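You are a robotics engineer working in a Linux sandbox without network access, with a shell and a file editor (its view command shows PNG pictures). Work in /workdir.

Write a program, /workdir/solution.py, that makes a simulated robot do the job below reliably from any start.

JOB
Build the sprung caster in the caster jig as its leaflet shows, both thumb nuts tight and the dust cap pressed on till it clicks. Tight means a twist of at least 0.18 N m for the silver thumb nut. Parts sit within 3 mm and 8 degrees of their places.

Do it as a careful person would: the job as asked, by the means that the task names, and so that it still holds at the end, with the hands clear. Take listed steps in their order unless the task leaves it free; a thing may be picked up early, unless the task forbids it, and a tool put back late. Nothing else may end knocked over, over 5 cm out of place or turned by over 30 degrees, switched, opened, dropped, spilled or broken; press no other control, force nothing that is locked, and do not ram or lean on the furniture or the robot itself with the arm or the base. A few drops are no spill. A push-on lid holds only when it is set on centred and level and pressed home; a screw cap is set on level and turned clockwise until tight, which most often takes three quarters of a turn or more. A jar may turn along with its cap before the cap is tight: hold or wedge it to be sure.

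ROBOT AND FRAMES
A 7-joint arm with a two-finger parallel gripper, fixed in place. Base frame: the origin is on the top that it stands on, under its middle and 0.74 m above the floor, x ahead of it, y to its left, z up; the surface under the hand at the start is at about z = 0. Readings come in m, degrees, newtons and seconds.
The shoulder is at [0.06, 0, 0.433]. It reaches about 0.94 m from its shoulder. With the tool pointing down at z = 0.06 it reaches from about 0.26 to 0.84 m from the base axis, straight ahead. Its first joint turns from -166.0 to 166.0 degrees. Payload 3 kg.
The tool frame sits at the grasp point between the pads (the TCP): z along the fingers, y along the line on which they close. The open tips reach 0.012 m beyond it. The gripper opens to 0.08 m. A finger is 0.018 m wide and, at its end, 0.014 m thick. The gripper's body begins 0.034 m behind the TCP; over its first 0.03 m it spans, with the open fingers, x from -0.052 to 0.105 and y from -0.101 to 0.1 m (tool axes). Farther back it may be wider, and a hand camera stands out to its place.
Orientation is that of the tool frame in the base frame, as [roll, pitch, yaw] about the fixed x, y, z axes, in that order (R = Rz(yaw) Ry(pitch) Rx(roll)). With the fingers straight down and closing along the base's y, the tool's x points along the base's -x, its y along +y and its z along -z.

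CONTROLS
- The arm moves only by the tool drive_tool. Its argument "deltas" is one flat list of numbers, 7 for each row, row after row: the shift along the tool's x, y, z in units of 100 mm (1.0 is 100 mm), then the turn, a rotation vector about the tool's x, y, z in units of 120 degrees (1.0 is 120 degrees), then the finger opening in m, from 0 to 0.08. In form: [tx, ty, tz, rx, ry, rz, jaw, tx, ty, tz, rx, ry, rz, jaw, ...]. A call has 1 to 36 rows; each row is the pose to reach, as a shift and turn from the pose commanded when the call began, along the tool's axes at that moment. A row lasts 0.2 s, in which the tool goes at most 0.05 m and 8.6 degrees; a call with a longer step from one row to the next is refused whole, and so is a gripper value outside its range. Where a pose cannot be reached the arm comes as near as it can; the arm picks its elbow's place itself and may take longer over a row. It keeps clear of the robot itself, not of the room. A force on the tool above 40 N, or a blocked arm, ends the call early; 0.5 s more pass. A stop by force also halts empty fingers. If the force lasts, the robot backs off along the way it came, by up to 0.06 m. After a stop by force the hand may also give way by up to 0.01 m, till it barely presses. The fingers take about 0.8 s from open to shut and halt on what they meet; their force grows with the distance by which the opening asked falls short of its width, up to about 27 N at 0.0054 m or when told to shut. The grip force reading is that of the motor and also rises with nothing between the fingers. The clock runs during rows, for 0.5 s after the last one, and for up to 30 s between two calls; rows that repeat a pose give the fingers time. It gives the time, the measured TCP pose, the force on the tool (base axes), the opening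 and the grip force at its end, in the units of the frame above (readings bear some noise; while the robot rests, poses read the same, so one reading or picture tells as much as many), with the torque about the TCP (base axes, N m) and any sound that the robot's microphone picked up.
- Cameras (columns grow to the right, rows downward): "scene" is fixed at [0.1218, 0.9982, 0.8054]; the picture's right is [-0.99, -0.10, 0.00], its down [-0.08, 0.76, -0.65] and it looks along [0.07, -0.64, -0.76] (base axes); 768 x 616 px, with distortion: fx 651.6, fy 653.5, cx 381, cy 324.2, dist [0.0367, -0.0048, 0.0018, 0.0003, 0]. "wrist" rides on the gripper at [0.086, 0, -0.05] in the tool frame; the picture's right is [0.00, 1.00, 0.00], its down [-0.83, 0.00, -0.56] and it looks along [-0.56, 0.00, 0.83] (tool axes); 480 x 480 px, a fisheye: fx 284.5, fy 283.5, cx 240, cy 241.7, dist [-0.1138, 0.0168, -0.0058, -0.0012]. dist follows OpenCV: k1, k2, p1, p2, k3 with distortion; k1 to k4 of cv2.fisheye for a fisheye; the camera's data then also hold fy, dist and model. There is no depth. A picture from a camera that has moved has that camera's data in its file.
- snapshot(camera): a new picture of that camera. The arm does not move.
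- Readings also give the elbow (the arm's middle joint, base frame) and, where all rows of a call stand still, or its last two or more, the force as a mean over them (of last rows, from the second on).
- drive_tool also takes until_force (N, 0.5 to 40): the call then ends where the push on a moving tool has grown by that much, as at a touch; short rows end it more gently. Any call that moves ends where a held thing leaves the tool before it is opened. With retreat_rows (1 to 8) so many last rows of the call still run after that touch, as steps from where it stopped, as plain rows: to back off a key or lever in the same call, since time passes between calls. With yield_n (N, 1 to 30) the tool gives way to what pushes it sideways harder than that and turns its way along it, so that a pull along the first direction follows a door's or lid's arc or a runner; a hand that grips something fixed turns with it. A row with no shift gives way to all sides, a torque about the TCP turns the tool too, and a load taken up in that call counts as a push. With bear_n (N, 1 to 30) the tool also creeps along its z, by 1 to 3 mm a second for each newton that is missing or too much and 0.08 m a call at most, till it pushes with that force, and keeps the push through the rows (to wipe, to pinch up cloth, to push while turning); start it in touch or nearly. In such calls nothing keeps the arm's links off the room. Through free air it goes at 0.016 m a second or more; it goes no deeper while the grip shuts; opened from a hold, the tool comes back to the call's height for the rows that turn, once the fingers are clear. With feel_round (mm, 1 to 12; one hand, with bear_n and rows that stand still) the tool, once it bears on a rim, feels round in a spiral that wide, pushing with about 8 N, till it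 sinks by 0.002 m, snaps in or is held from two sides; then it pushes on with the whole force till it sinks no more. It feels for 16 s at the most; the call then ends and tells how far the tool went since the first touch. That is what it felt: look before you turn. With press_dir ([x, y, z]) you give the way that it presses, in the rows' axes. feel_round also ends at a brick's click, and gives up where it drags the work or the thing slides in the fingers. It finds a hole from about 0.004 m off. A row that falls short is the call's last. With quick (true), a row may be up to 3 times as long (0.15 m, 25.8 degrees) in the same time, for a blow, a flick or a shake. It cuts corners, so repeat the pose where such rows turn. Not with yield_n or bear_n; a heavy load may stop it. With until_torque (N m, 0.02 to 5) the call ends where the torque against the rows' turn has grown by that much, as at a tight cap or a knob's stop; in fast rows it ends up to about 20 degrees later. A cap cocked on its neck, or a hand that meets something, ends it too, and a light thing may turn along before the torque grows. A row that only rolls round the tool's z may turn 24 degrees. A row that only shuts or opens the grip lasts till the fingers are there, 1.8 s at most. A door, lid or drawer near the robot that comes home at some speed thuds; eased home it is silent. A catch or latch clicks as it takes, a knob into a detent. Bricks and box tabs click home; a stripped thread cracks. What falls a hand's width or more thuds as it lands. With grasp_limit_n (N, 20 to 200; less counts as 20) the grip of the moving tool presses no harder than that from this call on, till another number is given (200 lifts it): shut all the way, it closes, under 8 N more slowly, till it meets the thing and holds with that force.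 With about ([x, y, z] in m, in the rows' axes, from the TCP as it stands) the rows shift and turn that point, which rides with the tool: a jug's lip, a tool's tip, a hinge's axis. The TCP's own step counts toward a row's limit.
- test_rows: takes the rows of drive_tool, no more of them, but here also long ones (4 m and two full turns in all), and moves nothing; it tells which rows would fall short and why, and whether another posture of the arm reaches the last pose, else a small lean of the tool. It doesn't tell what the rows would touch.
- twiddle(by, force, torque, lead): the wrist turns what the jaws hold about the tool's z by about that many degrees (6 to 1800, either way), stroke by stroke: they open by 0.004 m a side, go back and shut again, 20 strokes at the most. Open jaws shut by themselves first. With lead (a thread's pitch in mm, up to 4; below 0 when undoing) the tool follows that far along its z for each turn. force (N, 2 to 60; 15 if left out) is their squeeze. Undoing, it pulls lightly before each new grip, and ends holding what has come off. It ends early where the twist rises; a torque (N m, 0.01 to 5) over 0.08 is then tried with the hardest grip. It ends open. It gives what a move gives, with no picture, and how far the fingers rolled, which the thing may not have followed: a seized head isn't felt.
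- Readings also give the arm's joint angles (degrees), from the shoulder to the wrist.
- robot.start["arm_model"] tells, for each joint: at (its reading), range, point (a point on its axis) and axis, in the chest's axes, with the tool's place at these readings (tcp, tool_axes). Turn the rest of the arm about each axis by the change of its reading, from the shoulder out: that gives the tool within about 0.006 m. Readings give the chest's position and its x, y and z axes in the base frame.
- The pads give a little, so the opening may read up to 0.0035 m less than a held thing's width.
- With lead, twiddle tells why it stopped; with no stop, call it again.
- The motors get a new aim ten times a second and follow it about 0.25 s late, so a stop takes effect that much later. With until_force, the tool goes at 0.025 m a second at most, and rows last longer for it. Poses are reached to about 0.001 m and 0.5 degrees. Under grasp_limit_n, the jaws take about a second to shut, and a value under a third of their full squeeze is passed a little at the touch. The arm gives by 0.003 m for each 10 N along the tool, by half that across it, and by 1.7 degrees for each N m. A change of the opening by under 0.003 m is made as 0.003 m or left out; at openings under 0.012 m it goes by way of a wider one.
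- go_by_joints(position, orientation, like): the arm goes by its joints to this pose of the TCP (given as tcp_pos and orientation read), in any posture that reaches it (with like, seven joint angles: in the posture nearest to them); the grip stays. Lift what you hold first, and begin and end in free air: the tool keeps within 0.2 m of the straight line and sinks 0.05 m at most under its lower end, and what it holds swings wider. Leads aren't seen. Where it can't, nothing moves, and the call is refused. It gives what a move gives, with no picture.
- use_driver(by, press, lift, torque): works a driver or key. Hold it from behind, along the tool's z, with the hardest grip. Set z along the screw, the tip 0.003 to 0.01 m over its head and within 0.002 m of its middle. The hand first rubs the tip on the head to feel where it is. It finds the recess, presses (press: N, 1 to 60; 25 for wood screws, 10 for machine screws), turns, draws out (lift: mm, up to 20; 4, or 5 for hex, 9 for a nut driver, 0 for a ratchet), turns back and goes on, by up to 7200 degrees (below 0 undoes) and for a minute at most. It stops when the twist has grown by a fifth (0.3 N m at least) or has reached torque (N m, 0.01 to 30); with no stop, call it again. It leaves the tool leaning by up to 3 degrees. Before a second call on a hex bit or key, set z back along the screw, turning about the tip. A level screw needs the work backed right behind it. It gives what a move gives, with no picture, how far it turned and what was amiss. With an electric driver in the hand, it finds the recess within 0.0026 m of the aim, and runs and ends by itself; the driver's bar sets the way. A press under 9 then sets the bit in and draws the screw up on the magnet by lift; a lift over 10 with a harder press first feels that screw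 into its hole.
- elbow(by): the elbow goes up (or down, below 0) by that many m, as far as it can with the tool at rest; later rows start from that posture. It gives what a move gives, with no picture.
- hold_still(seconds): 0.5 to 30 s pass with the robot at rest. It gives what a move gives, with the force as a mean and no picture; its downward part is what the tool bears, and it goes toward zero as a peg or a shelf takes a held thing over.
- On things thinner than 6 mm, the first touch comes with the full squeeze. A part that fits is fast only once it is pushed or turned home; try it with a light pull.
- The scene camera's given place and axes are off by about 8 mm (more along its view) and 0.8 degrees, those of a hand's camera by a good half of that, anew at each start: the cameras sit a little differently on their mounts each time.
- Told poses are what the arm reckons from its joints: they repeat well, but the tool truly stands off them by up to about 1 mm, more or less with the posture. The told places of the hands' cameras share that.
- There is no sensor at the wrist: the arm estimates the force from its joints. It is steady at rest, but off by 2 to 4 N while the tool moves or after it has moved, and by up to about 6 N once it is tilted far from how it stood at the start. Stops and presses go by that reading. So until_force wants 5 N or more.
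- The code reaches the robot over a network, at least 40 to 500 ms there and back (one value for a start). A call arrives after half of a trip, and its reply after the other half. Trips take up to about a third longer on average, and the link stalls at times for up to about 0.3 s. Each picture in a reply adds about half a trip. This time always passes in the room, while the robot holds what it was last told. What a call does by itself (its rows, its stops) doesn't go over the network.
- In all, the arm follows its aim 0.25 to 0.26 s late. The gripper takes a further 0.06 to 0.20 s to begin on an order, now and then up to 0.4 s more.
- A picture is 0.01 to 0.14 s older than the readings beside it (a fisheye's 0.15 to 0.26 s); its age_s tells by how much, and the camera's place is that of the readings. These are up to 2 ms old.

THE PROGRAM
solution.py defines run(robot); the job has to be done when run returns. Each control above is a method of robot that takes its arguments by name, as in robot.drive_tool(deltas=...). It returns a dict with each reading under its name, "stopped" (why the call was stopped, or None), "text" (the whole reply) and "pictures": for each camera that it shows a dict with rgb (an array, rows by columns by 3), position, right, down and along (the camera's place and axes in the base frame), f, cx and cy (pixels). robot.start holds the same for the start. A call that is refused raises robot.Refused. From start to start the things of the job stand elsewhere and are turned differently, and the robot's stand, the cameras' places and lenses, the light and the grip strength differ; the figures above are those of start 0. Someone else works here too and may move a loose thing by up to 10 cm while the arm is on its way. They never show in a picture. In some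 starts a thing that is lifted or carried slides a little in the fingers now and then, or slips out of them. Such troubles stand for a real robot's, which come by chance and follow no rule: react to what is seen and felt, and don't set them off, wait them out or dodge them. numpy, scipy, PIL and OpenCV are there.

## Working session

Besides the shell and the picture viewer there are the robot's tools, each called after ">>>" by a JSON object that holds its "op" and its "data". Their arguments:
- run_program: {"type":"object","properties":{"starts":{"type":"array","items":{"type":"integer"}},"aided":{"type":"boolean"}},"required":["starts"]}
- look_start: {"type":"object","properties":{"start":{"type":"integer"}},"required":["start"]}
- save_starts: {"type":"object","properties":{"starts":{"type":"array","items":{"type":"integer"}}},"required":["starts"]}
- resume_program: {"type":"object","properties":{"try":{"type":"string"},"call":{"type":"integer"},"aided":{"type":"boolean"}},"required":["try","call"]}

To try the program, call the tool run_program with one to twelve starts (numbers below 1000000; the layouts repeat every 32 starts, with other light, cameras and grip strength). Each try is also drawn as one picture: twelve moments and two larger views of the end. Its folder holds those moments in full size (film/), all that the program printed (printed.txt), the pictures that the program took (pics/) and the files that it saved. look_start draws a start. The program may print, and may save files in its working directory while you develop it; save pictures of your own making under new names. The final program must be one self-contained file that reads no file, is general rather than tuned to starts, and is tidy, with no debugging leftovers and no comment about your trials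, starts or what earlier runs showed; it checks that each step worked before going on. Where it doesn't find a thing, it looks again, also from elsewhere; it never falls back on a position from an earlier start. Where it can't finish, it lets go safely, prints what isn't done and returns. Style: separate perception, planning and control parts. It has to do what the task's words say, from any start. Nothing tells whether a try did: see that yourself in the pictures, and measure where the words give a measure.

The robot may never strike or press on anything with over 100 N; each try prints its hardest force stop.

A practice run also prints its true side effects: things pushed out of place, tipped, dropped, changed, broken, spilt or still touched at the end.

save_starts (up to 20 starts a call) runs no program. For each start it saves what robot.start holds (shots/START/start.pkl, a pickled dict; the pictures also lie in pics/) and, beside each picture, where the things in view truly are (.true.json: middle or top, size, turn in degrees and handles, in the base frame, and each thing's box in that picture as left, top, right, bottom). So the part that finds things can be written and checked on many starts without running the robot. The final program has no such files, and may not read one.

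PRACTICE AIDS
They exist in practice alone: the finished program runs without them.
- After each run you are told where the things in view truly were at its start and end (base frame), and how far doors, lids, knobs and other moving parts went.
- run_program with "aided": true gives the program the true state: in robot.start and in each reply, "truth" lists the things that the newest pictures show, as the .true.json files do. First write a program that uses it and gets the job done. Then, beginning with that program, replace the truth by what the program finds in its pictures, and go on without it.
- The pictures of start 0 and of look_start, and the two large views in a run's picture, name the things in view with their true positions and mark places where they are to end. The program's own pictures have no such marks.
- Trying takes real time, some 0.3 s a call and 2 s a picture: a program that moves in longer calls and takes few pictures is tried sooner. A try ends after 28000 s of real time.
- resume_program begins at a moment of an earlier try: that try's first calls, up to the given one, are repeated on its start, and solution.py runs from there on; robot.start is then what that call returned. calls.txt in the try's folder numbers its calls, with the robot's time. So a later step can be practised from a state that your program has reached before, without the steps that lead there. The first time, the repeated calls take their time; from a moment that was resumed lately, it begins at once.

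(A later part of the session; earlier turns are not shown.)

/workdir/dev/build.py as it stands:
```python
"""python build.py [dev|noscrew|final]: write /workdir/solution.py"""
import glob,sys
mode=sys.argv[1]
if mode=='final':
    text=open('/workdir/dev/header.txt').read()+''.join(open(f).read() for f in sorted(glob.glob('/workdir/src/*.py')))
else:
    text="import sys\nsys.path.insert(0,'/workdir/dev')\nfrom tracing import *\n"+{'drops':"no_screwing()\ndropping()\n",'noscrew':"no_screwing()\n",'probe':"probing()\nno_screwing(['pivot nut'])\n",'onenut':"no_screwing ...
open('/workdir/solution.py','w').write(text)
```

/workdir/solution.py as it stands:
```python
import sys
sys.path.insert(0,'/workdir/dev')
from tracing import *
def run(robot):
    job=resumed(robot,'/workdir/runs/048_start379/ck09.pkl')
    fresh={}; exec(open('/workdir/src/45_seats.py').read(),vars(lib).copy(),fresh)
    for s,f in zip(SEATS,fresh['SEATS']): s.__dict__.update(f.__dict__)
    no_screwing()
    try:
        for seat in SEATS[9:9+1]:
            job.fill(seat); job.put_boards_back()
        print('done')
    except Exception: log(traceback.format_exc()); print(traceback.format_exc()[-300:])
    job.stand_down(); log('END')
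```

>>> {"op": "resume_program", "data": {"try": "048_start379", "call": 489, "aided": true}}

```text
start 379: the program ran to its end; ended at 802 s after 83 calls; force stops 1, the hardest at 40 N; side effects: none; picture: runs/050_start379/film.png
truly, at the start (base frame, m): studded fork leg middle [0.079, 0.743, 0.037], turned -26.0 degrees; plain fork leg middle [0.193, 0.11, 0.021], turned -100.0 degrees; gold axle spacer middle [0.24, 0.718, 0.022], turned -93.0 degrees; blue-sealed bearing middle [0.31, 0.714, 0.022], turned -93.0 degrees; gold axle spacer middle [0.237, 0.663, 0.022], turned -93.0 degrees; blue-sealed bearing middle [0.307, 0.659, 0.022], turned -93.0 degrees; black crush tube middle [0.153, 0.58, 0.023], turned -93.0 degrees; yellow urethane wheel middle [0.139, 0.366, 0.015], turned 171.0 degrees; green bumper middle [0.156, 0.463, 0.02], turned -100.0 degrees; fork crown middle [0.262, 0.101, 0.03], turned 102.0 degrees; stem barrel middle [0.344, 0.139, 0.026], turned -114.0 degrees; silver thumb nut middle [0.47, 0.345, 0.008], turned -162.0 degrees; silver thumb nut middle [0.408, 0.335, 0.008], turned 136.0 degrees; black dust cap middle [0.334, 0.081, 0.026], turned 87.0 degrees; caster leaflet middle [0.632, 0.318, 0.133], turned -90.0 degrees
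truly, at the end (base frame, m): studded fork leg middle [0.28, 0.392, 0.06], turned -89.0 degrees; plain fork leg middle [0.28, 0.392, 0.077], turned -89.0 degrees; yellow urethane wheel middle [0.274, 0.425, 0.054], turned 163.0 degrees; green bumper middle [0.266, 0.356, 0.054], turned 94.0 degrees; fork crown middle [0.294, 0.326, 0.054], turned -89.0 degrees; stem barrel middle [0.326, 0.163, 0.026], turned -4.0 degrees; silver thumb nut middle [0.47, 0.345, 0.008], turned -162.0 degrees; silver thumb nut middle [0.408, 0.335, 0.008], turned 136.0 degrees; black dust cap middle [0.323, 0.104, 0.026], turned -3.0 degrees; narrow caster kitting board middle [0.249, 0.114, 0.012], turned -93.0 degrees; caster leaflet middle [0.632, 0.318, 0.133], turned -90.0 degrees
done
```

```bash
cd /workdir/dev; cut -c1-260 ../runs/050_start379/log.txt
```

```text
[489 t643] ===== plain leg real 789 cpu 1 peak 101MB now 101
[490 t643] test_rows [123.  61. -36. 116. 153. -33. -42.] 30 row 4, 5, 6, 7, 8, 9, 10, 11, 12, 13, 14, 15, 16, 17, 18, 19, 20, 21, 22, 23 (row 4: joint 5, 6 at its end (1 is at the shoulder); short by 0.043 m and 
[491 t643] test_rows [123.  61. -36. 116. 153. -33. -42.] 30 row 4, 5, 6, 7, 8, 9, 10, 11, 12, 13, 14, 15, 16, 17, 18, 19, 20, 21, 22, 23 (row 4: joint 5, 6 at its end (1 is at the shoulder); short by 0.043 m and 
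[493 t645] go_by_joints False [260.1 357.  165. ] [130.  59. -46. 118. 165. -32. -55.] -> [130.  59. -46. 118. 165. -32. -55.] 
[494 t650] go_by_joints True [236. 314. 380.] [130.  59. -46. 118. 165. -32. -55.] -> [ 60. -30.   1. 156.   0.  54.  -0.] 
[494 t650] _unwind True 
[497 t654] track_board narrow board v497 True d[-0.2  0.1  0. ] r[ 0.   0.  -0.1] 
[497 t654] track plain leg v497 True d[-0.1 -0.2  0.1] r[ 0.  -0.  -0.1] s0.82 TRUE[0.1 1.1 0. ] tilt 0 
[497 t654] inspect plain leg v497 d[-0.3  0.   0.1] r[ 0.  -0.  -0.2] at [192.9 108.9  21. ] tilt 0 steady True s0.82 TRUE[0.1 1.1 0. ] tilt 0 (14s)
[498 t660] go_by_joints True [203.5 148.2 118.4] [-48. -28. 127. 171.  71.  24. -69.] -> [  9.  12.  24. 172. -62.  17.  21.] 
[502 t670] _descend lag [0.1 0.2 0.4] aim [0. 0. 0.] F[-0.7  1.4  1.4] 
[504 t673] drive stopped in row 4: the force on the tool passed its limit at 40 N (the  F[0.2 0.  0.8] w10.7 {'until_force': 26}  ['stops so far: 1, the hardest at 40 N'] 
[507 t677] haul narrow board True w12 plan [108.6 116.7   0. ] d[0. 0. 0.] r[0. 0. 0.] (28s)
[510 t679] track_board narrow board v510 True d[2.6 2.4 0. ] r[0.  0.  1.2] 
[510 t679] _make_way done (34s)
[511 t682] go_by_joints True [291.5 100.1 157.8] [-36.   0.  59. 172.  11.  23.   7.] -> [-36.   0.  59. 172.  11.  23.   7.] 
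[515 t692] track_board narrow board v515 True d[0.3 1.  0. ] r[ 0.   0.  -0.2] 
[515 t692] track plain leg v515 True d[-0.4 -0.8 -0.4] r[ 0.2 -0.  -0.1] s0.75 TRUE[0.7 0.6 0.4] tilt 0 
[515 t692] inspect plain leg v515 d[-0.   0.4 -0.4] r[ 0.2 -0.  -0.4] at [195.3 110.4  20.6] tilt 0 steady True s0.73 TRUE[0.7 0.6 0.4] tilt 0 (16s)
[520 t709] _descend lag [-0.1  0.4  0.5] aim [0. 0. 0.] F[-0.9  0.  -0.2] 
[526 t723] haul narrow board True w12 plan [98.2 83.2  0. ] d[72.5 37.1  0. ] r[ 0.  0. 28.] (41s)
[530 t728] track_board narrow board v530 True d[1.  5.9 0. ] r[ 0.   0.  -3.6] 
[530 t728] _make_way done (48s)
[531 t732] go_by_joints True [373.4 107.8 178.2] [-70. -20. 104. 163.  60.  23.  16.] -> [  4.   2.  15. 168.  -1.  11.  58.] 
[534 t734] track_board narrow board v534 True d[-0.4  0.1  0. ] r[ 0.  0. -0.] 
[534 t734] track plain leg v534 True d[-0.1 -0.1 -0.1] r[0.1 0.  0.6] s0.93 TRUE[0.6 0.6 0.4] tilt 0 
[534 t734] inspect plain leg v534 d[-0.5  0.1 -0.1] r[0.1 0.  0.6] at [270.4 124.4  20.6] tilt 0 steady True s0.93 TRUE[0.6 0.6 0.4] tilt 0 
[537 t741] track plain leg v534,537 True d[ 0.3 -0.2 -0.3] r[-0.2 -0.1 -0. ] s0.86 TRUE[0.4 0.8 0.8] tilt 0 
[540 t747] _descend lag [ 0.2  0.  -0.6] aim [ 0.   1.  -1.1] F[-0.3 -0.4 -0.3] 
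[541 t747] track plain leg v534,537,541 True d[ 0.2 -0.4  0.3] r[ 0.2 -0.1 -0. ] s0.81 TRUE[0.2 1.2 0.4] tilt 0 
[543 t749] track_in_hand v543 d[-0.   0.6 -0. ] r[ 0.3 -0.1  0.2] s0.81 TRUE[-0.4  1.3  0.4] tilt 0 
[543 t749] grasp plain leg True style (((24, 2.3040000000000003, 3), 275.5), -30, 10.6) w46.2 twist 81 lean 30 (18s)
[548 t755] _look_at_load v548 d[-0.  -0.  -0.3] r[-0.2 -0.1  0.1] s0.88 
[548 t755] track_assembly v548 d[ 0.8 -0.5 -0. ] r[-0.  -0.  -0.6] T 
[552 t762] drive stopped in row 9: the force on the tool changed by as much as was aske F[-1.1  0.3  2. ] w46.2 {'until_force': 8.0}  ['stops so far: 1, the hardest at 40 N'] (10s)
[552 t762] push plain leg True gap 0.5 short 0 twist 35 F[-1.1  0.3  2. ] (24s)
[556 t766] track_assembly v556 d[-2.2 -0.3 -0.1] r[-0.1  0.1  1.3] T 
[556 t766] gap_in_seat plain leg v556 gap -0.2 d[ 0.4 -0.2 -0.2] r[-0.2 -0.5 -0.8] s0.84 TRUE[0.7 0.8 0.7] tilt 1 
[562 t782] _descend lag [-0.1 -0.3  0.8] aim [1.1 0.7 0.5] F[-1.6 -0.1 -0.1] 
[565 t793] drive stopped in row 7: the force on the tool changed by as much as was aske F[-2.5 -0.8  1.1] w11.1 {'until_force': 26}  ['stops so far: 1, the hardest at 40 N'] (15s)
[568 t797] haul narrow board True w12 plan [-104.3  -85.8   -0. ] d[-84.4 -20.5   0. ] r[  0.    0.  -21.4] (31s)
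[571 t800] track_board narrow board v571 True d[ -3.2 -10.7   0. ] r[0.  0.  2.3] 
[572 t802] END
```

```bash
cd /workdir/dev; python build.py drops; cat ../solution.py
```

```text
import sys
sys.path.insert(0,'/workdir/dev')
from tracing import *
no_screwing()
dropping()
run=traced_run
```

>>> {"op": "run_program", "data": {"starts": [384,385,387,388,392,393,396,401,403,408,410,413], "aided": true}}

```text
start 384: the program ran to its end; ended at 1003 s after 693 calls; force stops 0; side effects: none; picture: runs/051_start384/film.png
truly, at the start (base frame, m): studded fork leg middle [0.109, 0.552, 0.036], turned 172.0 degrees; plain fork leg middle [0.258, 0.047, 0.021], turned -54.0 degrees; gold axle spacer middle [0.258, 0.73, 0.022], turned -85.0 degrees; blue-sealed bearing middle [0.327, 0.737, 0.022], turned -85.0 degrees; gold axle spacer middle [0.263, 0.676, 0.022], turned -85.0 degrees; blue-sealed bearing middle [0.332, 0.682, 0.022], turned -85.0 degrees; black crush tube middle [0.191, 0.582, 0.023], turned -85.0 degrees; yellow urethane wheel middle [0.17, 0.435, 0.015], turned 58.0 degrees; green bumper middle [0.342, 0.488, 0.02], turned 100.0 degrees; fork crown middle [0.312, 0.09, 0.03], turned 148.0 degrees; stem barrel middle [0.343, 0.176, 0.026], turned -68.0 degrees; silver thumb nut middle [0.24, 0.28, 0.008], turned -137.0 degrees; silver thumb nut middle [0.377, 0.331, 0.008], turned 93.0 degrees; black dust cap middle [0.377, 0.128, 0.026], turned 132.0 degrees; caster leaflet middle [0.592, 0.411, 0.133], turned -96.0 degrees; wide caster kitting board middle [0.265, 0.651, 0.012], turned -85.0 degrees
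truly, at the end (base frame, m): studded fork leg middle [0.281, 0.395, 0.06], turned -90.0 degrees; plain fork leg middle [0.281, 0.394, 0.077], turned -90.0 degrees; yellow urethane wheel middle [0.276, 0.427, 0.054], turned 11.0 degrees; green bumper middle [0.267, 0.359, 0.054], turned 12.0 degrees; fork crown middle [0.293, 0.328, 0.054], turned -87.0 degrees; stem barrel middle [0.293, 0.304, 0.054], turned 179.0 degrees; silver thumb nut middle [0.294, 0.365, 0.096], turned -110.0 degrees; silver thumb nut middle [0.275, 0.427, 0.096], turned 32.0 degrees; black dust cap middle [0.292, 0.276, 0.054], turned -3.0 degrees; narrow caster kitting board middle [0.314, 0.088, 0.012], turned -54.0 degrees; caster leaflet middle [0.592, 0.411, 0.133], turned -96.0 degrees; wide caster kitting board middle [0.265, 0.651, 0.012], turned -85.0 degrees
lower spacer: the spacer has slipped out of the fingers
lower spacer: the spacer has slipped out of the fingers
lower spacer: the spacer has slipped out of the fingers
upper bearing: the bearing has slipped out of the fingers
upper bearing: the bearing has slipped out of the fingers
The caster is built.
real 1857s cpu 154s

start 385: the program ran to its end; ended at 1692 s after 957 calls; force stops 0; side effects: none; picture: runs/051_start385/film.png
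truly, at the start (base frame, m): studded fork leg middle [0.585, 0.356, 0.037], turned -144.0 degrees; plain fork leg middle [0.141, -0.224, 0.021], turned -96.0 degrees; gold axle spacer middle [0.596, 0.263, 0.022], turned -128.0 degrees; blue-sealed bearing middle [0.651, 0.22, 0.022], turned -128.0 degrees; gold axle spacer middle [0.562, 0.22, 0.022], turned -128.0 degrees; blue-sealed bearing middle [0.617, 0.177, 0.022], turned -128.0 degrees; black crush tube middle [0.445, 0.202, 0.023], turned -128.0 degrees; yellow urethane wheel middle [0.198, 0.058, 0.015], turned 19.0 degrees; green bumper middle [0.533, -0.001, 0.02], turned 20.0 degrees; fork crown middle [0.21, -0.229, 0.03], turned 105.0 degrees; stem barrel middle [0.29, -0.186, 0.026], turned -108.0 degrees; silver thumb nut middle [0.453, 0.094, 0.008], turned 21.0 degrees; silver thumb nut middle [0.209, -0.137, 0.012], turned 156.0 degrees; black dust cap middle [0.284, -0.245, 0.026], turned 90.0 degrees
truly, at the end (base frame, m): studded fork leg middle [0.406, 0.008, 0.06], turned -136.0 degrees; plain fork leg middle [0.407, 0.007, 0.077], turned -136.0 degrees; yellow urethane wheel middle [0.425, 0.034, 0.054], turned 4.0 degrees; fork crown middle [0.366, -0.047, 0.054], turned -134.0 degrees; stem barrel middle [0.29, -0.186, 0.026], turned 179.0 degrees; silver thumb nut middle [0.425, 0.034, 0.096], turned 30.0 degrees; silver thumb nut middle [0.394, 0.024, 0.087], turned -94.0 degrees; black dust cap middle [0.284, -0.245, 0.026], turned 103.0 degrees; wide caster kitting board middle [0.546, 0.201, 0.012], turned -128.0 degrees; caster leaflet middle [0.568, -0.268, 0.133], turned -129.0 degrees; narrow caster kitting board middle [0.209, -0.232, 0.012], turned -96.0 degrees
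bumper: the bumper jams
bumper: the bumper is not where it was
pivot nut: the pivot nut doesn't show in its seat
pivot nut: the arm stopped on its way: fell short
pivot nut: the nut is not where it was
pivot nut: the nut is not where it was
pivot nut: the nut is not where it was
pivot nut: the nut is not where it was
pivot nut: the hand was held up: stopped in row 7: the force on the tool changed by as much as was asked; the commanded pose now lies on the row's line, as far along as the tool got
pivot nut: the fingers closed to 0.0 mm instead of 25.2
pivot nut: the nut is not where it was
pivot nut: the nut is not where it was
pivot nut: the fingers closed to 0.0 mm instead of 25.2
Not finished: the pivot nut could not be fitted. Not fitted: pivot nut, barrel, dust cap.
real 2595s cpu 245s

start 387: the program ran to its end; ended at 1170 s after 725 calls; force stops 0; side effects: none; picture: runs/051_start387/film.png
truly, at the start (base frame, m): studded fork leg middle [0.537, 0.357, 0.032], turned 29.0 degrees; plain fork leg middle [0.309, -0.114, 0.021], turned -106.0 degrees; gold axle spacer middle [0.734, 0.311, 0.022], turned -135.0 degrees; blue-sealed bearing middle [0.783, 0.262, 0.022], turned -135.0 degrees; gold axle spacer middle [0.695, 0.273, 0.022], turned -135.0 degrees; blue-sealed bearing middle [0.744, 0.223, 0.022], turned -135.0 degrees; black crush tube middle [0.577, 0.268, 0.023], turned -135.0 degrees; yellow urethane wheel middle [0.368, 0.249, 0.015], turned -67.0 degrees; green bumper middle [0.77, 0.367, 0.02], turned 3.0 degrees; fork crown middle [0.376, -0.13, 0.03], turned 95.0 degrees; stem barrel middle [0.463, -0.102, 0.026], turned -119.0 degrees; silver thumb nut middle [0.845, 0.291, 0.008], turned -98.0 degrees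; silver thumb nut middle [0.414, -0.041, 0.013], turned -12.0 degrees; black dust cap middle [0.446, -0.159, 0.026], turned 79.0 degrees; narrow caster kitting board middle [0.375, -0.133, 0.012], turned -106.0 degrees; caster leaflet middle [0.747, -0.182, 0.133], turned -133.0 degrees
truly, at the end (base frame, m): studded fork leg middle [0.513, 0.116, 0.06], turned -135.0 degrees; plain fork leg middle [0.513, 0.116, 0.077], turned -135.0 degrees; yellow urethane wheel middle [0.532, 0.143, 0.054], turned -83.0 degrees; green bumper middle [0.477, 0.101, 0.054], turned 154.0 degrees; fork crown middle [0.474, 0.061, 0.054], turned -134.0 degrees; stem barrel middle [0.457, 0.044, 0.054], turned -47.0 degrees; silver thumb nut middle [0.501, 0.086, 0.096], turned 120.0 degrees; silver thumb nut middle [0.531, 0.143, 0.096], turned -3.0 degrees; black dust cap middle [0.437, 0.025, 0.054], turned 133.0 degrees; narrow caster kitting board middle [0.375, -0.133, 0.012], turned -106.0 degrees; wide caster kitting board middle [0.675, 0.259, 0.012], turned -134.0 degrees; caster leaflet middle [0.747, -0.182, 0.133], turned -133.0 degrees
lower spacer: the spacer has slipped out of the fingers
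crown: the crown has slipped out of the fingers
bumper: the bumper has slipped out of the fingers
dust cap: the dust cap doesn't show in its seat
The caster is built.
real 2047s cpu 180s

start 388: the program ran to its end; ended at 1153 s after 831 calls; force stops 0; side effects: none; picture: runs/051_start388/film.png
truly, at the start (base frame, m): studded fork leg middle [0.728, 0.387, 0.032], turned 180.0 degrees; plain fork leg middle [0.315, -0.015, 0.021], turned -132.0 degrees; gold axle spacer middle [0.629, 0.354, 0.022], turned -135.0 degrees; blue-sealed bearing middle [0.679, 0.304, 0.022], turned -135.0 degrees; gold axle spacer middle [0.59, 0.315, 0.022], turned -135.0 degrees; blue-sealed bearing middle [0.64, 0.265, 0.022], turned -135.0 degrees; black crush tube middle [0.472, 0.31, 0.023], turned -135.0 degrees; yellow urethane wheel middle [0.492, 0.071, 0.015], turned 101.0 degrees; green bumper middle [0.259, 0.055, 0.02], turned 164.0 degrees; fork crown middle [0.368, -0.059, 0.03], turned 69.0 degrees; stem barrel middle [0.458, -0.071, 0.026], turned -145.0 degrees; silver thumb nut middle [0.415, 0.278, 0.008], turned 155.0 degrees; silver thumb nut middle [0.435, 0.029, 0.008], turned 113.0 degrees; black dust cap middle [0.418, -0.115, 0.026], turned 54.0 degrees; wide caster kitting board middle [0.573, 0.297, 0.012], turned -135.0 degrees
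truly, at the end (base frame, m): studded fork leg middle [0.407, 0.151, 0.06], turned -135.0 degrees; plain fork leg middle [0.407, 0.151, 0.077], turned -135.0 degrees; gold axle spacer middle [0.426, 0.178, 0.07], turned -149.0 degrees; yellow urethane wheel middle [0.426, 0.178, 0.054], turned -2.0 degrees; green bumper middle [0.371, 0.136, 0.054], turned 119.0 degrees; fork crown middle [0.368, 0.096, 0.054], turned -136.0 degrees; stem barrel middle [0.351, 0.079, 0.054], turned 135.0 degrees; silver thumb nut middle [0.425, 0.178, 0.096], turned 155.0 degrees; silver thumb nut middle [0.394, 0.121, 0.096], turned -37.0 degrees; black dust cap middle [0.332, 0.059, 0.054], turned 138.0 degrees; narrow caster kitting board middle [0.366, -0.061, 0.012], turned -132.0 degrees; wide caster kitting board middle [0.573, 0.297, 0.012], turned -135.0 degrees; caster leaflet middle [0.623, -0.169, 0.133], turned -137.0 degrees
nut: the nut has slipped out of the fingers
lower spacer: the spacer has slipped out of the fingers
wheel: the wheel has slipped out of the fingers
wheel: the wheel has slipped out of the fingers
wheel: the wheel has slipped out of the fingers
wheel: the wheel has slipped out of the fingers
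wheel: the wheel doesn't show in its seat
The caster is built.
real 2012s cpu 184s

start 392: the program ran to its end; ended at 929 s after 612 calls; force stops 0; side effects: none; picture: runs/051_start392/film.png
truly, at the start (base frame, m): studded fork leg middle [0.161, 0.29, 0.032], turned 63.0 degrees; plain fork leg middle [0.884, 0.135, 0.021], turned 12.0 degrees; gold axle spacer middle [0.284, 0.19, 0.022], turned 13.0 degrees; blue-sealed bearing middle [0.269, 0.259, 0.022], turned 13.0 degrees; gold axle spacer middle [0.338, 0.202, 0.022], turned 13.0 degrees; blue-sealed bearing middle [0.323, 0.27, 0.022], turned 13.0 degrees; black crush tube middle [0.44, 0.143, 0.023], turned 13.0 degrees; yellow urethane wheel middle [0.587, 0.328, 0.015], turned 80.0 degrees; green bumper middle [0.696, 0.39, 0.02], turned -64.0 degrees; fork crown middle [0.867, 0.202, 0.03], turned -146.0 degrees; stem barrel middle [0.801, 0.264, 0.026], turned -2.0 degrees; silver thumb nut middle [0.624, 0.4, 0.008], turned -148.0 degrees; silver thumb nut middle [0.703, 0.256, 0.008], turned 124.0 degrees; black dust cap middle [0.859, 0.277, 0.026], turned -162.0 degrees; wide caster kitting board middle [0.363, 0.208, 0.012], turned 13.0 degrees; caster leaflet middle [0.61, 0.568, 0.133], turned 0.0 degrees
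truly, at the end (base frame, m): studded fork leg middle [0.555, 0.231, 0.06], turned 0.0 degrees; plain fork leg middle [0.556, 0.23, 0.077], turned 0.0 degrees; yellow urethane wheel middle [0.524, 0.225, 0.054], turned 5.0 degrees; green bumper middle [0.592, 0.215, 0.054], turned -46.0 degrees; fork crown middle [0.622, 0.242, 0.054], turned -1.0 degrees; stem barrel middle [0.646, 0.242, 0.054], turned 88.0 degrees; silver thumb nut middle [0.585, 0.243, 0.096], turned -163.0 degrees; silver thumb nut middle [0.523, 0.225, 0.096], turned 124.0 degrees; black dust cap middle [0.674, 0.242, 0.054], turned 87.0 degrees; narrow caster kitting board middle [0.87, 0.202, 0.012], turned 12.0 degrees; caster leaflet middle [0.61, 0.568, 0.133], turned 0.0 degrees; wide caster kitting board middle [0.363, 0.208, 0.012], turned 13.0 degrees
upper bearing: the upper bearing doesn't show in its seat
upper bearing: the bearing has slipped out of the fingers
upper spacer: the spacer has slipped out of the fingers
The caster is built.
real 1731s cpu 130s

start 393: the program ran to its end; ended at 973 s after 657 calls; force stops 0; side effects: none; picture: runs/051_start393/film.png
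truly, at the start (base frame, m): studded fork leg middle [0.498, -0.279, 0.032], turned -138.0 degrees; plain fork leg middle [0.18, -0.248, 0.021], turned -177.0 degrees; gold axle spacer middle [0.721, -0.173, 0.022], turned -175.0 degrees; blue-sealed bearing middle [0.727, -0.242, 0.022], turned -175.0 degrees; gold axle spacer middle [0.666, -0.177, 0.022], turned -175.0 degrees; blue-sealed bearing middle [0.672, -0.247, 0.022], turned -175.0 degrees; black crush tube middle [0.572, -0.105, 0.023], turned -175.0 degrees; yellow urethane wheel middle [0.384, -0.045, 0.015], turned -5.0 degrees; green bumper middle [0.829, -0.155, 0.02], turned -23.0 degrees; fork crown middle [0.187, -0.317, 0.03], turned 23.0 degrees; stem barrel middle [0.242, -0.389, 0.026], turned 166.0 degrees; silver thumb nut middle [0.401, -0.332, 0.008], turned 153.0 degrees; silver thumb nut middle [0.025, -0.309, 0.008], turned -123.0 degrees; black dust cap middle [0.183, -0.392, 0.026], turned 30.0 degrees; caster leaflet middle [0.405, -0.565, 0.133], turned 178.0 degrees; narrow caster kitting board middle [0.184, -0.317, 0.012], turned -177.0 degrees
truly, at the end (base frame, m): studded fork leg middle [0.445, -0.181, 0.06], turned -180.0 degrees; plain fork leg middle [0.445, -0.181, 0.077], turned -180.0 degrees; yellow urethane wheel middle [0.477, -0.175, 0.054], turned -20.0 degrees; green bumper middle [0.409, -0.166, 0.054], turned 50.0 degrees; fork crown middle [0.378, -0.192, 0.054], turned 1.0 degrees; stem barrel middle [0.354, -0.192, 0.054], turned -95.0 degrees; silver thumb nut middle [0.477, -0.175, 0.096], turned 167.0 degrees; silver thumb nut middle [0.415, -0.193, 0.096], turned -89.0 degrees; black dust cap middle [0.327, -0.191, 0.055], turned -92.0 degrees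; narrow caster kitting board middle [0.184, -0.317, 0.012], turned -177.0 degrees; wide caster kitting board middle [0.641, -0.18, 0.012], turned -175.0 degrees; caster leaflet middle [0.405, -0.565, 0.133], turned 178.0 degrees
crown: the crown doesn't show in its seat
pivot nut: the arm stopped on its way: injected slip
pivot nut: the nut has slipped out of the fingers
The caster is built.
real 1822s cpu 155s

start 396: the program ran to its end; ended at 841 s after 493 calls; force stops 0; side effects: none; picture: runs/051_start396/film.png
truly, at the start (base frame, m): studded fork leg middle [0.578, 0.08, 0.032], turned -2.0 degrees; plain fork leg middle [0.782, 0.301, 0.021], turned 16.0 degrees; gold axle spacer middle [0.255, 0.245, 0.022], turned 0.0 degrees; blue-sealed bearing middle [0.255, 0.315, 0.022], turned 0.0 degrees; gold axle spacer middle [0.31, 0.245, 0.022], turned 0.0 degrees; blue-sealed bearing middle [0.31, 0.315, 0.022], turned 0.0 degrees; black crush tube middle [0.397, 0.165, 0.023], turned 0.0 degrees; yellow urethane wheel middle [0.324, 0.023, 0.015], turned 89.0 degrees; green bumper middle [0.304, 0.211, 0.03], turned -2.0 degrees; fork crown middle [0.76, 0.367, 0.03], turned -142.0 degrees; stem barrel middle [0.691, 0.425, 0.026], turned 1.0 degrees; silver thumb nut middle [0.194, 0.294, 0.008], turned -13.0 degrees; silver thumb nut middle [0.673, 0.138, 0.008], turned 82.0 degrees; black dust cap middle [0.747, 0.441, 0.026], turned -158.0 degrees; wide caster kitting board middle [0.335, 0.245, 0.012], turned 0.0 degrees; caster leaflet middle [0.579, 0.62, 0.133], turned 0.0 degrees
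truly, at the end (base frame, m): studded fork leg middle [0.555, 0.231, 0.06], turned 0.0 degrees; plain fork leg middle [0.555, 0.231, 0.077], turned 0.0 degrees; yellow urethane wheel middle [0.523, 0.225, 0.054], turned 104.0 degrees; green bumper middle [0.592, 0.216, 0.054], turned 26.0 degrees; fork crown middle [0.622, 0.243, 0.054], turned 0.0 degrees; stem barrel middle [0.646, 0.242, 0.054], turned 87.0 degrees; silver thumb nut middle [0.585, 0.243, 0.096], turned -74.0 degrees; silver thumb nut middle [0.523, 0.225, 0.096], turned 53.0 degrees; black dust cap middle [0.673, 0.242, 0.054], turned 60.0 degrees; narrow caster kitting board middle [0.763, 0.368, 0.012], turned 16.0 degrees; wide caster kitting board middle [0.335, 0.245, 0.012], turned 0.0 degrees; caster leaflet middle [0.579, 0.62, 0.133], turned 0.0 degrees
pivot nut: the nut has slipped out of the fingers
The caster is built.
real 1584s cpu 100s

start 401: the program ran to its end; ended at 1128 s after 694 calls; force stops 0; side effects: none; picture: runs/051_start401/film.png
truly, at the start (base frame, m): studded fork leg middle [0.161, 0.763, 0.042], turned -81.0 degrees; plain fork leg middle [0.212, 0.091, 0.021], turned -81.0 degrees; gold axle spacer middle [0.247, 0.726, 0.022], turned -92.0 degrees; blue-sealed bearing middle [0.317, 0.724, 0.022], turned -92.0 degrees; gold axle spacer middle [0.245, 0.671, 0.022], turned -92.0 degrees; blue-sealed bearing middle [0.315, 0.669, 0.022], turned -92.0 degrees; black crush tube middle [0.161, 0.587, 0.023], turned -92.0 degrees; yellow urethane wheel middle [0.115, 0.324, 0.015], turned 154.0 degrees; green bumper middle [0.166, 0.437, 0.02], turned 161.0 degrees; fork crown middle [0.279, 0.105, 0.03], turned 121.0 degrees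; stem barrel middle [0.345, 0.167, 0.026], turned -95.0 degrees; silver thumb nut middle [0.403, 0.758, 0.008], turned 102.0 degrees; silver thumb nut middle [0.433, 0.365, 0.008], turned -60.0 degrees; black dust cap middle [0.355, 0.109, 0.026], turned 105.0 degrees; wide caster kitting board middle [0.244, 0.646, 0.012], turned -92.0 degrees; narrow caster kitting board middle [0.28, 0.102, 0.012], turned -81.0 degrees
truly, at the end (base frame, m): studded fork leg middle [0.281, 0.392, 0.06], turned -90.0 degrees; plain fork leg middle [0.282, 0.393, 0.077], turned -90.0 degrees; yellow urethane wheel middle [0.275, 0.424, 0.054], turned 107.0 degrees; green bumper middle [0.266, 0.357, 0.054], turned 14.0 degrees; fork crown middle [0.294, 0.325, 0.054], turned -89.0 degrees; stem barrel middle [0.347, 0.175, 0.026], turned 16.0 degrees; silver thumb nut middle [0.382, 0.832, 0.008], turned 116.0 degrees; silver thumb nut middle [0.276, 0.424, 0.096], turned -44.0 degrees; black dust cap middle [0.365, 0.119, 0.026], turned -166.0 degrees; red ball grip middle [0.38, 0.893, 0.037], turned -90.0 degrees; grey brake cover middle [0.275, 0.925, 0.021], turned -90.0 degrees; black thumb nut middle [0.383, 0.96, 0.026], turned -90.0 degrees; second brake kitting board middle [0.295, 0.955, 0.012], turned -90.0 degrees; orange toggle link middle [0.205, 0.925, 0.022], turned -90.0 degrees; fluted shoe roller middle [0.323, 1.023, 0.041], turned -90.0 degrees; wide caster kitting board middle [0.244, 0.646, 0.012], turned -92.0 degrees
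bumper: the bumper doesn't show in its seat
bumper: the bumper has slipped out of the fingers
pivot nut: the nut is not where it was
pivot nut: the hand has no room to handle the nut
pivot nut: the hand has no room to handle the nut
pivot nut: the hand has no room to handle the nut
pivot nut: the hand has no room to handle the nut
pivot nut: the hand has no room to handle the nut
pivot nut: the hand has no room to handle the nut
pivot nut: the hand has no room to handle the nut
pivot nut: the hand has no room to handle the nut
pivot nut: the hand has no room to handle the nut
pivot nut: the hand has no room to handle the nut
pivot nut: the hand has no room to handle the nut
Not finished: the pivot nut could not be fitted. Not fitted: pivot nut, barrel, dust cap.
real 1942s cpu 236s

start 403: the program ran to its end; ended at 815 s after 439 calls; force stops 0; side effects: none; picture: runs/051_start403/film.png
truly, at the start (base frame, m): studded fork leg middle [0.122, 0.607, 0.032], turned 119.0 degrees; plain fork leg middle [0.282, 0.172, 0.021], turned -79.0 degrees; gold axle spacer middle [0.295, 0.695, 0.022], turned -90.0 degrees; blue-sealed bearing middle [0.365, 0.695, 0.022], turned -90.0 degrees; gold axle spacer middle [0.295, 0.64, 0.022], turned -90.0 degrees; blue-sealed bearing middle [0.365, 0.64, 0.022], turned -90.0 degrees; black crush tube middle [0.215, 0.553, 0.023], turned -90.0 degrees; yellow urethane wheel middle [0.428, 0.368, 0.015], turned 99.0 degrees; green bumper middle [0.409, 0.754, 0.02], turned -91.0 degrees; fork crown middle [0.349, 0.188, 0.03], turned 123.0 degrees; stem barrel middle [0.413, 0.252, 0.026], turned -94.0 degrees; silver thumb nut middle [0.199, 0.367, 0.008], turned 152.0 degrees; silver thumb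 nut middle [0.374, -0.004, 0.008], turned 12.0 degrees; black dust cap middle [0.424, 0.194, 0.026], turned 107.0 degrees; narrow caster kitting board middle [0.35, 0.185, 0.012], turned -79.0 degrees; caster leaflet middle [0.657, 0.412, 0.133], turned -88.0 degrees
truly, at the end (base frame, m): studded fork leg middle [0.281, 0.393, 0.06], turned -90.0 degrees; plain fork leg middle [0.282, 0.172, 0.021], turned -79.0 degrees; gold axle spacer middle [0.274, 0.425, 0.07], turned -93.0 degrees; blue-sealed bearing middle [0.274, 0.425, 0.062], turned -22.0 degrees; yellow urethane wheel middle [0.274, 0.425, 0.054], turned 115.0 degrees; green bumper middle [0.353, 0.835, 0.02], turned -126.0 degrees; fork crown middle [0.294, 0.326, 0.054], turned -90.0 degrees; stem barrel middle [0.413, 0.252, 0.026], turned -100.0 degrees; silver thumb nut middle [0.199, 0.367, 0.008], turned 152.0 degrees; silver thumb nut middle [0.374, -0.004, 0.008], turned 12.0 degrees; black dust cap middle [0.424, 0.194, 0.026], turned 105.0 degrees; red ball grip middle [0.38, 0.893, 0.037], turned -90.0 degrees; grey brake cover middle [0.275, 0.925, 0.021], turned -90.0 degrees; black thumb nut middle [0.383, 0.96, 0.026], turned -90.0 degrees; second brake kitting board middle [0.295, 0.955, 0.012], turned -90.0 degrees; orange toggle link middle [0.205, 0.925, 0.022], turned -90.0 degrees
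bumper: the fingers closed to 0.0 mm instead of 21.2
bumper: the hand has no room to handle the bumper
bumper: the hand has no room to handle the bumper
bumper: the hand has no room to handle the bumper
bumper: the hand has no room to handle the bumper
bumper: the hand has no room to handle the bumper
bumper: the hand has no room to handle the bumper
bumper: the hand has no room to handle the bumper
bumper: the hand has no room to handle the bumper
bumper: the hand has no room to handle the bumper
bumper: the hand has no room to handle the bumper
bumper: the hand has no room to handle the bumper
Not finished: the bumper could not be fitted. Not fitted: bumper, plain leg, axle nut, pivot nut, barrel, dust cap.
real 1459s cpu 248s

start 408: the program ran to its end; ended at 901 s after 559 calls; force stops 0; side effects: none; picture: runs/051_start408/film.png
truly, at the start (base frame, m): studded fork leg middle [0.571, -0.007, 0.032], turned 144.0 degrees; plain fork leg middle [0.203, -0.099, 0.021], turned -130.0 degrees; gold axle spacer middle [0.574, 0.365, 0.022], turned -115.0 degrees; blue-sealed bearing middle [0.637, 0.336, 0.022], turned -115.0 degrees; gold axle spacer middle [0.551, 0.315, 0.022], turned -115.0 degrees; blue-sealed bearing middle [0.614, 0.286, 0.022], turned -115.0 degrees; black crush tube middle [0.441, 0.27, 0.023], turned -115.0 degrees; yellow urethane wheel middle [0.494, 0.187, 0.022], turned 160.0 degrees; green bumper middle [0.499, -0.11, 0.02], turned 31.0 degrees; fork crown middle [0.258, -0.141, 0.03], turned 71.0 degrees; stem barrel middle [0.348, -0.15, 0.026], turned -144.0 degrees; silver thumb nut middle [0.338, 0.014, 0.008], turned 155.0 degrees; silver thumb nut middle [0.253, -0.263, 0.012], turned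 59.0 degrees; black dust cap middle [0.31, -0.195, 0.026], turned 56.0 degrees; caster leaflet middle [0.635, -0.246, 0.133], turned -147.0 degrees; narrow caster kitting board middle [0.256, -0.143, 0.012], turned -130.0 degrees
truly, at the end (base frame, m): studded fork leg middle [0.442, 0.045, 0.06], turned -135.0 degrees; plain fork leg middle [0.443, 0.045, 0.077], turned -135.0 degrees; yellow urethane wheel middle [0.46, 0.072, 0.054], turned 142.0 degrees; green bumper middle [0.406, 0.03, 0.054], turned -31.0 degrees; fork crown middle [0.403, -0.01, 0.054], turned -132.0 degrees; stem barrel middle [0.386, -0.027, 0.054], turned -48.0 degrees; silver thumb nut middle [0.461, 0.072, 0.096], turned 160.0 degrees; silver thumb nut middle [0.43, 0.015, 0.096], turned 33.0 degrees; black dust cap middle [0.366, -0.045, 0.054], turned -61.0 degrees; narrow caster kitting board middle [0.257, -0.145, 0.012], turned -128.0 degrees; caster leaflet middle [0.635, -0.246, 0.133], turned -147.0 degrees; wide caster kitting board middle [0.54, 0.293, 0.012], turned -115.0 degrees
plain leg: the hand has no room to handle the plain leg
The caster is built.
real 1687s cpu 141s

start 410: the program ran to its end; ended at 909 s after 576 calls; force stops 1, the hardest at 40 N; side effects: none; picture: runs/051_start410/film.png
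truly, at the start (base frame, m): studded fork leg middle [0.287, 0.121, 0.032], turned -140.0 degrees; plain fork leg middle [0.688, -0.445, 0.021], turned -63.0 degrees; gold axle spacer middle [0.311, 0.019, 0.022], turned -44.0 degrees; blue-sealed bearing middle [0.359, 0.07, 0.022], turned -44.0 degrees; gold axle spacer middle [0.35, -0.019, 0.022], turned -44.0 degrees; blue-sealed bearing middle [0.399, 0.031, 0.022], turned -44.0 degrees; black crush tube middle [0.357, -0.137, 0.023], turned -44.0 degrees; yellow urethane wheel middle [0.636, -0.286, 0.015], turned -65.0 degrees; green bumper middle [0.481, 0.043, 0.011], turned -45.0 degrees; fork crown middle [0.748, -0.411, 0.03], turned 139.0 degrees; stem barrel middle [0.791, -0.331, 0.026], turned -77.0 degrees; silver thumb nut middle [0.198, -0.054, 0.008], turned 59.0 degrees; silver thumb nut middle [0.581, -0.348, 0.008], turned -23.0 degrees; black dust cap middle [0.818, -0.384, 0.026], turned 123.0 degrees
truly, at the end (base frame, m): studded fork leg middle [0.556, -0.158, 0.06], turned -45.0 degrees; plain fork leg middle [0.556, -0.158, 0.077], turned -45.0 degrees; yellow urethane wheel middle [0.53, -0.14, 0.054], turned -53.0 degrees; green bumper middle [0.571, -0.195, 0.054], turned 51.0 degrees; fork crown middle [0.612, -0.197, 0.054], turned -44.0 degrees; stem barrel middle [0.628, -0.214, 0.054], turned 42.0 degrees; silver thumb nut middle [0.586, -0.171, 0.096], turned 94.0 degrees; silver thumb nut middle [0.529, -0.14, 0.096], turned 9.0 degrees; black dust cap middle [0.648, -0.234, 0.054], turned -68.0 degrees; narrow caster kitting board middle [0.75, -0.412, 0.012], turned -63.0 degrees
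plain leg: the plain leg has slipped out of the fingers
The caster is built.
real 1809s cpu 167s

start 413: the program ran to its end; ended at 851 s after 559 calls; force stops 0; side effects: none; picture: runs/051_start413/film.png
truly, at the start (base frame, m): studded fork leg middle [0.279, 0.102, 0.032], turned -165.0 degrees; plain fork leg middle [0.672, -0.427, 0.021], turned -23.0 degrees; gold axle spacer middle [0.354, 0.064, 0.022], turned -45.0 degrees; blue-sealed bearing middle [0.403, 0.113, 0.022], turned -45.0 degrees; gold axle spacer middle [0.392, 0.025, 0.022], turned -45.0 degrees; blue-sealed bearing middle [0.442, 0.074, 0.022], turned -45.0 degrees; black crush tube middle [0.397, -0.093, 0.023], turned -45.0 degrees; yellow urethane wheel middle [0.684, -0.106, 0.015], turned 83.0 degrees; green bumper middle [0.437, -0.172, 0.02], turned 138.0 degrees; fork crown middle [0.696, -0.362, 0.03], turned 179.0 degrees; stem barrel middle [0.679, -0.273, 0.026], turned -37.0 degrees; silver thumb nut middle [0.451, -0.117, 0.01], turned 24.0 degrees; silver thumb nut middle [0.824, -0.179, 0.008], turned 75.0 degrees; black dust cap middle [0.733, -0.296, 0.026], turned 163.0 degrees; wide caster kitting board middle [0.41, 0.007, 0.012], turned -45.0 degrees; caster leaflet middle [0.784, 0.095, 0.133], turned -40.0 degrees
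truly, at the end (base frame, m): studded fork leg middle [0.558, -0.156, 0.061], turned -45.0 degrees; plain fork leg middle [0.672, -0.427, 0.021], turned -23.0 degrees; gold axle spacer middle [0.531, -0.137, 0.071], turned -76.0 degrees; blue-sealed bearing middle [0.531, -0.138, 0.064], turned -85.0 degrees; yellow urethane wheel middle [0.53, -0.138, 0.055], turned 82.0 degrees; fork crown middle [0.603, -0.202, 0.069], turned -115.0 degrees; stem barrel middle [0.679, -0.273, 0.026], turned -41.0 degrees; silver thumb nut middle [0.824, -0.179, 0.008], turned 75.0 degrees; black dust cap middle [0.733, -0.296, 0.026], turned 161.0 degrees; narrow caster kitting board middle [0.699, -0.363, 0.012], turned -23.0 degrees
studded leg: the studded leg has slipped out of the fingers
crown: the crown doesn't show in its seat
Not finished: no crown can be found. Not fitted: crown, bumper, plain leg, axle nut, pivot nut, barrel, dust cap.
real 1464s cpu 179s
```

```bash
cd /workdir/dev; W=210 ./lg 051_start401 '===== pivot nut' 32; echo; W=210 ./lg 051_start403 '===== bumper' 28
```

```text
[525 t807] ===== pivot nut real 1531 cpu 137 peak 349MB now 187
[531 t819] inspect nut v528,531 d[0.5 -0.4 0.] r[-0. 0. -1.6] at [402.6 758.6 7.8] steady True s0.69 TRUE[0.4 -0.6 0.2] (17s)
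[535 t840] track nut v528,531,535 False d[0. 0. 0.] r[-0. 0. 0.] s0.00 TRUE[-20.6 73.4 0.2] 
[535 t840] grasp !! the nut is not where it was
[535 t840] _make_way !! the nut is not where it was
[539 t849] track_assembly v539 d[-0.4 0.2 -0.] r[-0. 0.1 0.1] T 
[546 t862] inspect nut None d[0. 0. 0.] r[-0. 0. 0.] at [402.6 758.6 7.8] steady False sNone TRUE[-20.6 73.4 0.2] (17s)
[568 t896] sightings nut [(0.57, [382.0, 845.0, 12.0]), (0.44, [133.0, -38.0, 14.0])] (10s)
[568 t896] take_stock v549,553,556,559,562,565,568 leaflet [620.2 306.9 131.6]; wide board [242.9 647.4 11.5]; narrow board [290.1 103.4 11.5] TRUE[0.9 -0.4 0.5]; nut [382.2 844.7 12.3] TRUE[-0.2 -12.7 -4.3] (2
[574 t920] inspect nut v571,574 d[-0.7 -12.5 -4.5] r[-73.3 -65.9 74.] at [381.4 832.2 7.8] steady True s0.66 TRUE[0.6 -0.2 0.2] (19s)
[574 t920] _make_way !! the hand has no room to handle the nut
[578 t935] track_assembly v578 d[0.4 -0.2 0.] r[0. 0. 0.] T 
[578 t935] _found_on_peg nut False 
[581 t939] sightings nut [(0.8, [381.0, 832.0, 8.0])] 
[609 t978] sightings nut [(0.64, [380.0, 832.0, 8.0])] (11s)
[633 t1023] sightings nut [(0.85, [380.0, 832.0, 8.0])] 
[633 t1023] search nut (108s)
[639 t1034] inspect nut v636,639 d[0.5 -0.4 0.] r[0. -0. 2.] at [381.1 831.7 7.8] steady True s0.67 TRUE[0.9 0.3 0.2] (11s)
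[639 t1034] _make_way !! the hand has no room to handle the nut
[642 t1043] track_assembly v642 d[-0.3 -0. 0.1] r[0. 0. 0.] T 
[645 t1047] track nut v645 True d[-0.3 0.2 0.] r[-0. -0.1 -0.] s0.60 TRUE[1.2 0.1 0.2] 
[645 t1047] inspect nut v645 d[-0.3 0.2 0.] r[-0. -0.1 -0.] at [380.8 831.9 7.8] steady True s0.6 TRUE[1.2 0.1 0.2] 
[645 t1047] _make_way !! the hand has no room to handle the nut
[648 t1053] track_assembly v648 d[0.1 0.1 0.1] r[0. 0. -0.] T 
[651 t1057] track nut v651 True d[0. 0.1 -0.] r[-0. -0.1 -0.1] s0.62 TRUE[1.2 -0. 0.2] 
[651 t1057] inspect nut v651 d[0. 0.1 -0.] r[-0. -0.1 -0.1] at [380.8 832. 7.8] steady True s0.62 TRUE[1.2 -0. 0.2] 
[651 t1057] _make_way !! the hand has no room to handle the nut
[654 t1062] track_assembly v654 d[-0. 0.1 0.1] r[0. 0. 0.1] T 
[657 t1066] track nut v657 True d[0.2 0.1 -0.] r[-0. -0.1 -0.3] s0.58 TRUE[1. -0.1 0.2] 
[657 t1066] inspect nut v657 d[0.2 0.1 -0.] r[-0. -0.1 -0.3] at [381. 832.1 7.8] steady True s0.58 TRUE[1. -0.1 0.2] 
[657 t1066] _make_way !! the hand has no room to handle the nut
[660 t1072] track_assembly v660 d[-0. -0.2 0.] r[0. 0. 0.] T 

[260 t384] ===== bumper real 746 cpu 55 peak 300MB now 175
[266 t392] inspect bumper v263,266 d[-0.4 -0.3 -0.] r[0. 0. 0.7] at [408.9 753.5 19.5] steady True s0.86 TRUE[0.1 0.5 0.5] (13s)
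[270 t411] track bumper v263,266,270 True d[0. 0. 0.] r[-0. -0. -0.] s0.00 TRUE[-55.9 81.5 0.5] 
[273 t417] _descend lag [-0.2 0.4 -0.6] aim [1.6 0.1 -0.4] F[1.4 -0.7 0.3] 
[274 t417] track bumper v263,266,270,274 True d[0. 0. 0.] r[-0. -0. -0.] s0.00 TRUE[-55.9 81.5 0.5] 
[278 t423] grasp !! the fingers closed to 0.0 mm instead of 21.2
[278 t423] _make_way !! the fingers closed to 0.0 mm instead of 21.2
[282 t430] track_assembly v282 d[0.1 0.1 0.] r[0. 0. 0.2] T 
[289 t443] inspect bumper None d[0. 0. 0.] r[-0. -0. -0.] at [408.9 753.5 19.5] steady False sNone TRUE[-55.9 81.5 0.5] (18s)
[313 t482] sightings bumper [(0.95, [353.0, 835.0, 20.0])] 
[313 t482] sightings nut [(0.84, [199.0, 367.0, 8.0]), (0.7, [374.0, -4.0, 8.0])] 
[313 t482] take_stock v292,295,299,302,306,309,313 leaflet [643.7 412. 131.6] TRUE[13.3 -0. 1.4]; wide board [295.2 614.8 11.5] TRUE[-0.2 0.2 0.5]; narrow board [349.3 184.3 11.5]; bumper [353.3 834.7 19.5] TRU
[319 t504] inspect bumper v316,319 d[0. 0.5 -0.] r[0. 0. 4.3] at [353.3 835.2 19.5] steady True s0.84 TRUE[-0.3 -0.2 0.5] (20s)
[319 t504] _make_way !! the hand has no room to handle the bumper
[322 t521] track_assembly v322 d[-0. -0.1 0.1] r[0.1 -0. -0.1] T 
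[322 t521] _found_on_peg bumper False 
[328 t528] sightings bumper [(0.94, [354.0, 835.0, 20.0])] 
[378 t607] sightings bumper [(0.97, [354.0, 835.0, 20.0])] 
[378 t607] search bumper (121s)
[384 t616] inspect bumper v381,384 d[-0.5 -0.2 0.] r[0. 0. 2.8] at [353.2 835.2 19.5] steady True s0.84 TRUE[-0.2 -0.2 0.5] (17s)
[384 t616] _make_way !! the hand has no room to handle the bumper
[387 t639] track_assembly v387 d[-0.2 0. 0.] r[0. 0. 0.] T 
[390 t643] track bumper v390 True d[0.1 0.1 -0.] r[-0. -0. -0.1] s0.89 TRUE[-0.3 -0.3 0.5] 
[390 t643] inspect bumper v390 d[0.1 0.1 -0.] r[-0. -0. -0.1] at [353.3 835.3 19.5] steady True s0.89 TRUE[-0.3 -0.3 0.5] (8s)
[390 t643] _make_way !! the hand has no room to handle the bumper
[393 t661] track_assembly v393 d[0. 0.3 0.] r[0. -0. -0.] T 
[396 t666] track bumper v396 True d[-0. 0.1 0.] r[0.1 0. -0.] s0.87 TRUE[-0.3 -0.4 0.5] 
[396 t666] inspect bumper v396 d[-0. 0.1 0.] r[0.1 0. -0.] at [353.3 835.4 19.5] steady True s0.87 TRUE[-0.3 -0.4 0.5] 
```

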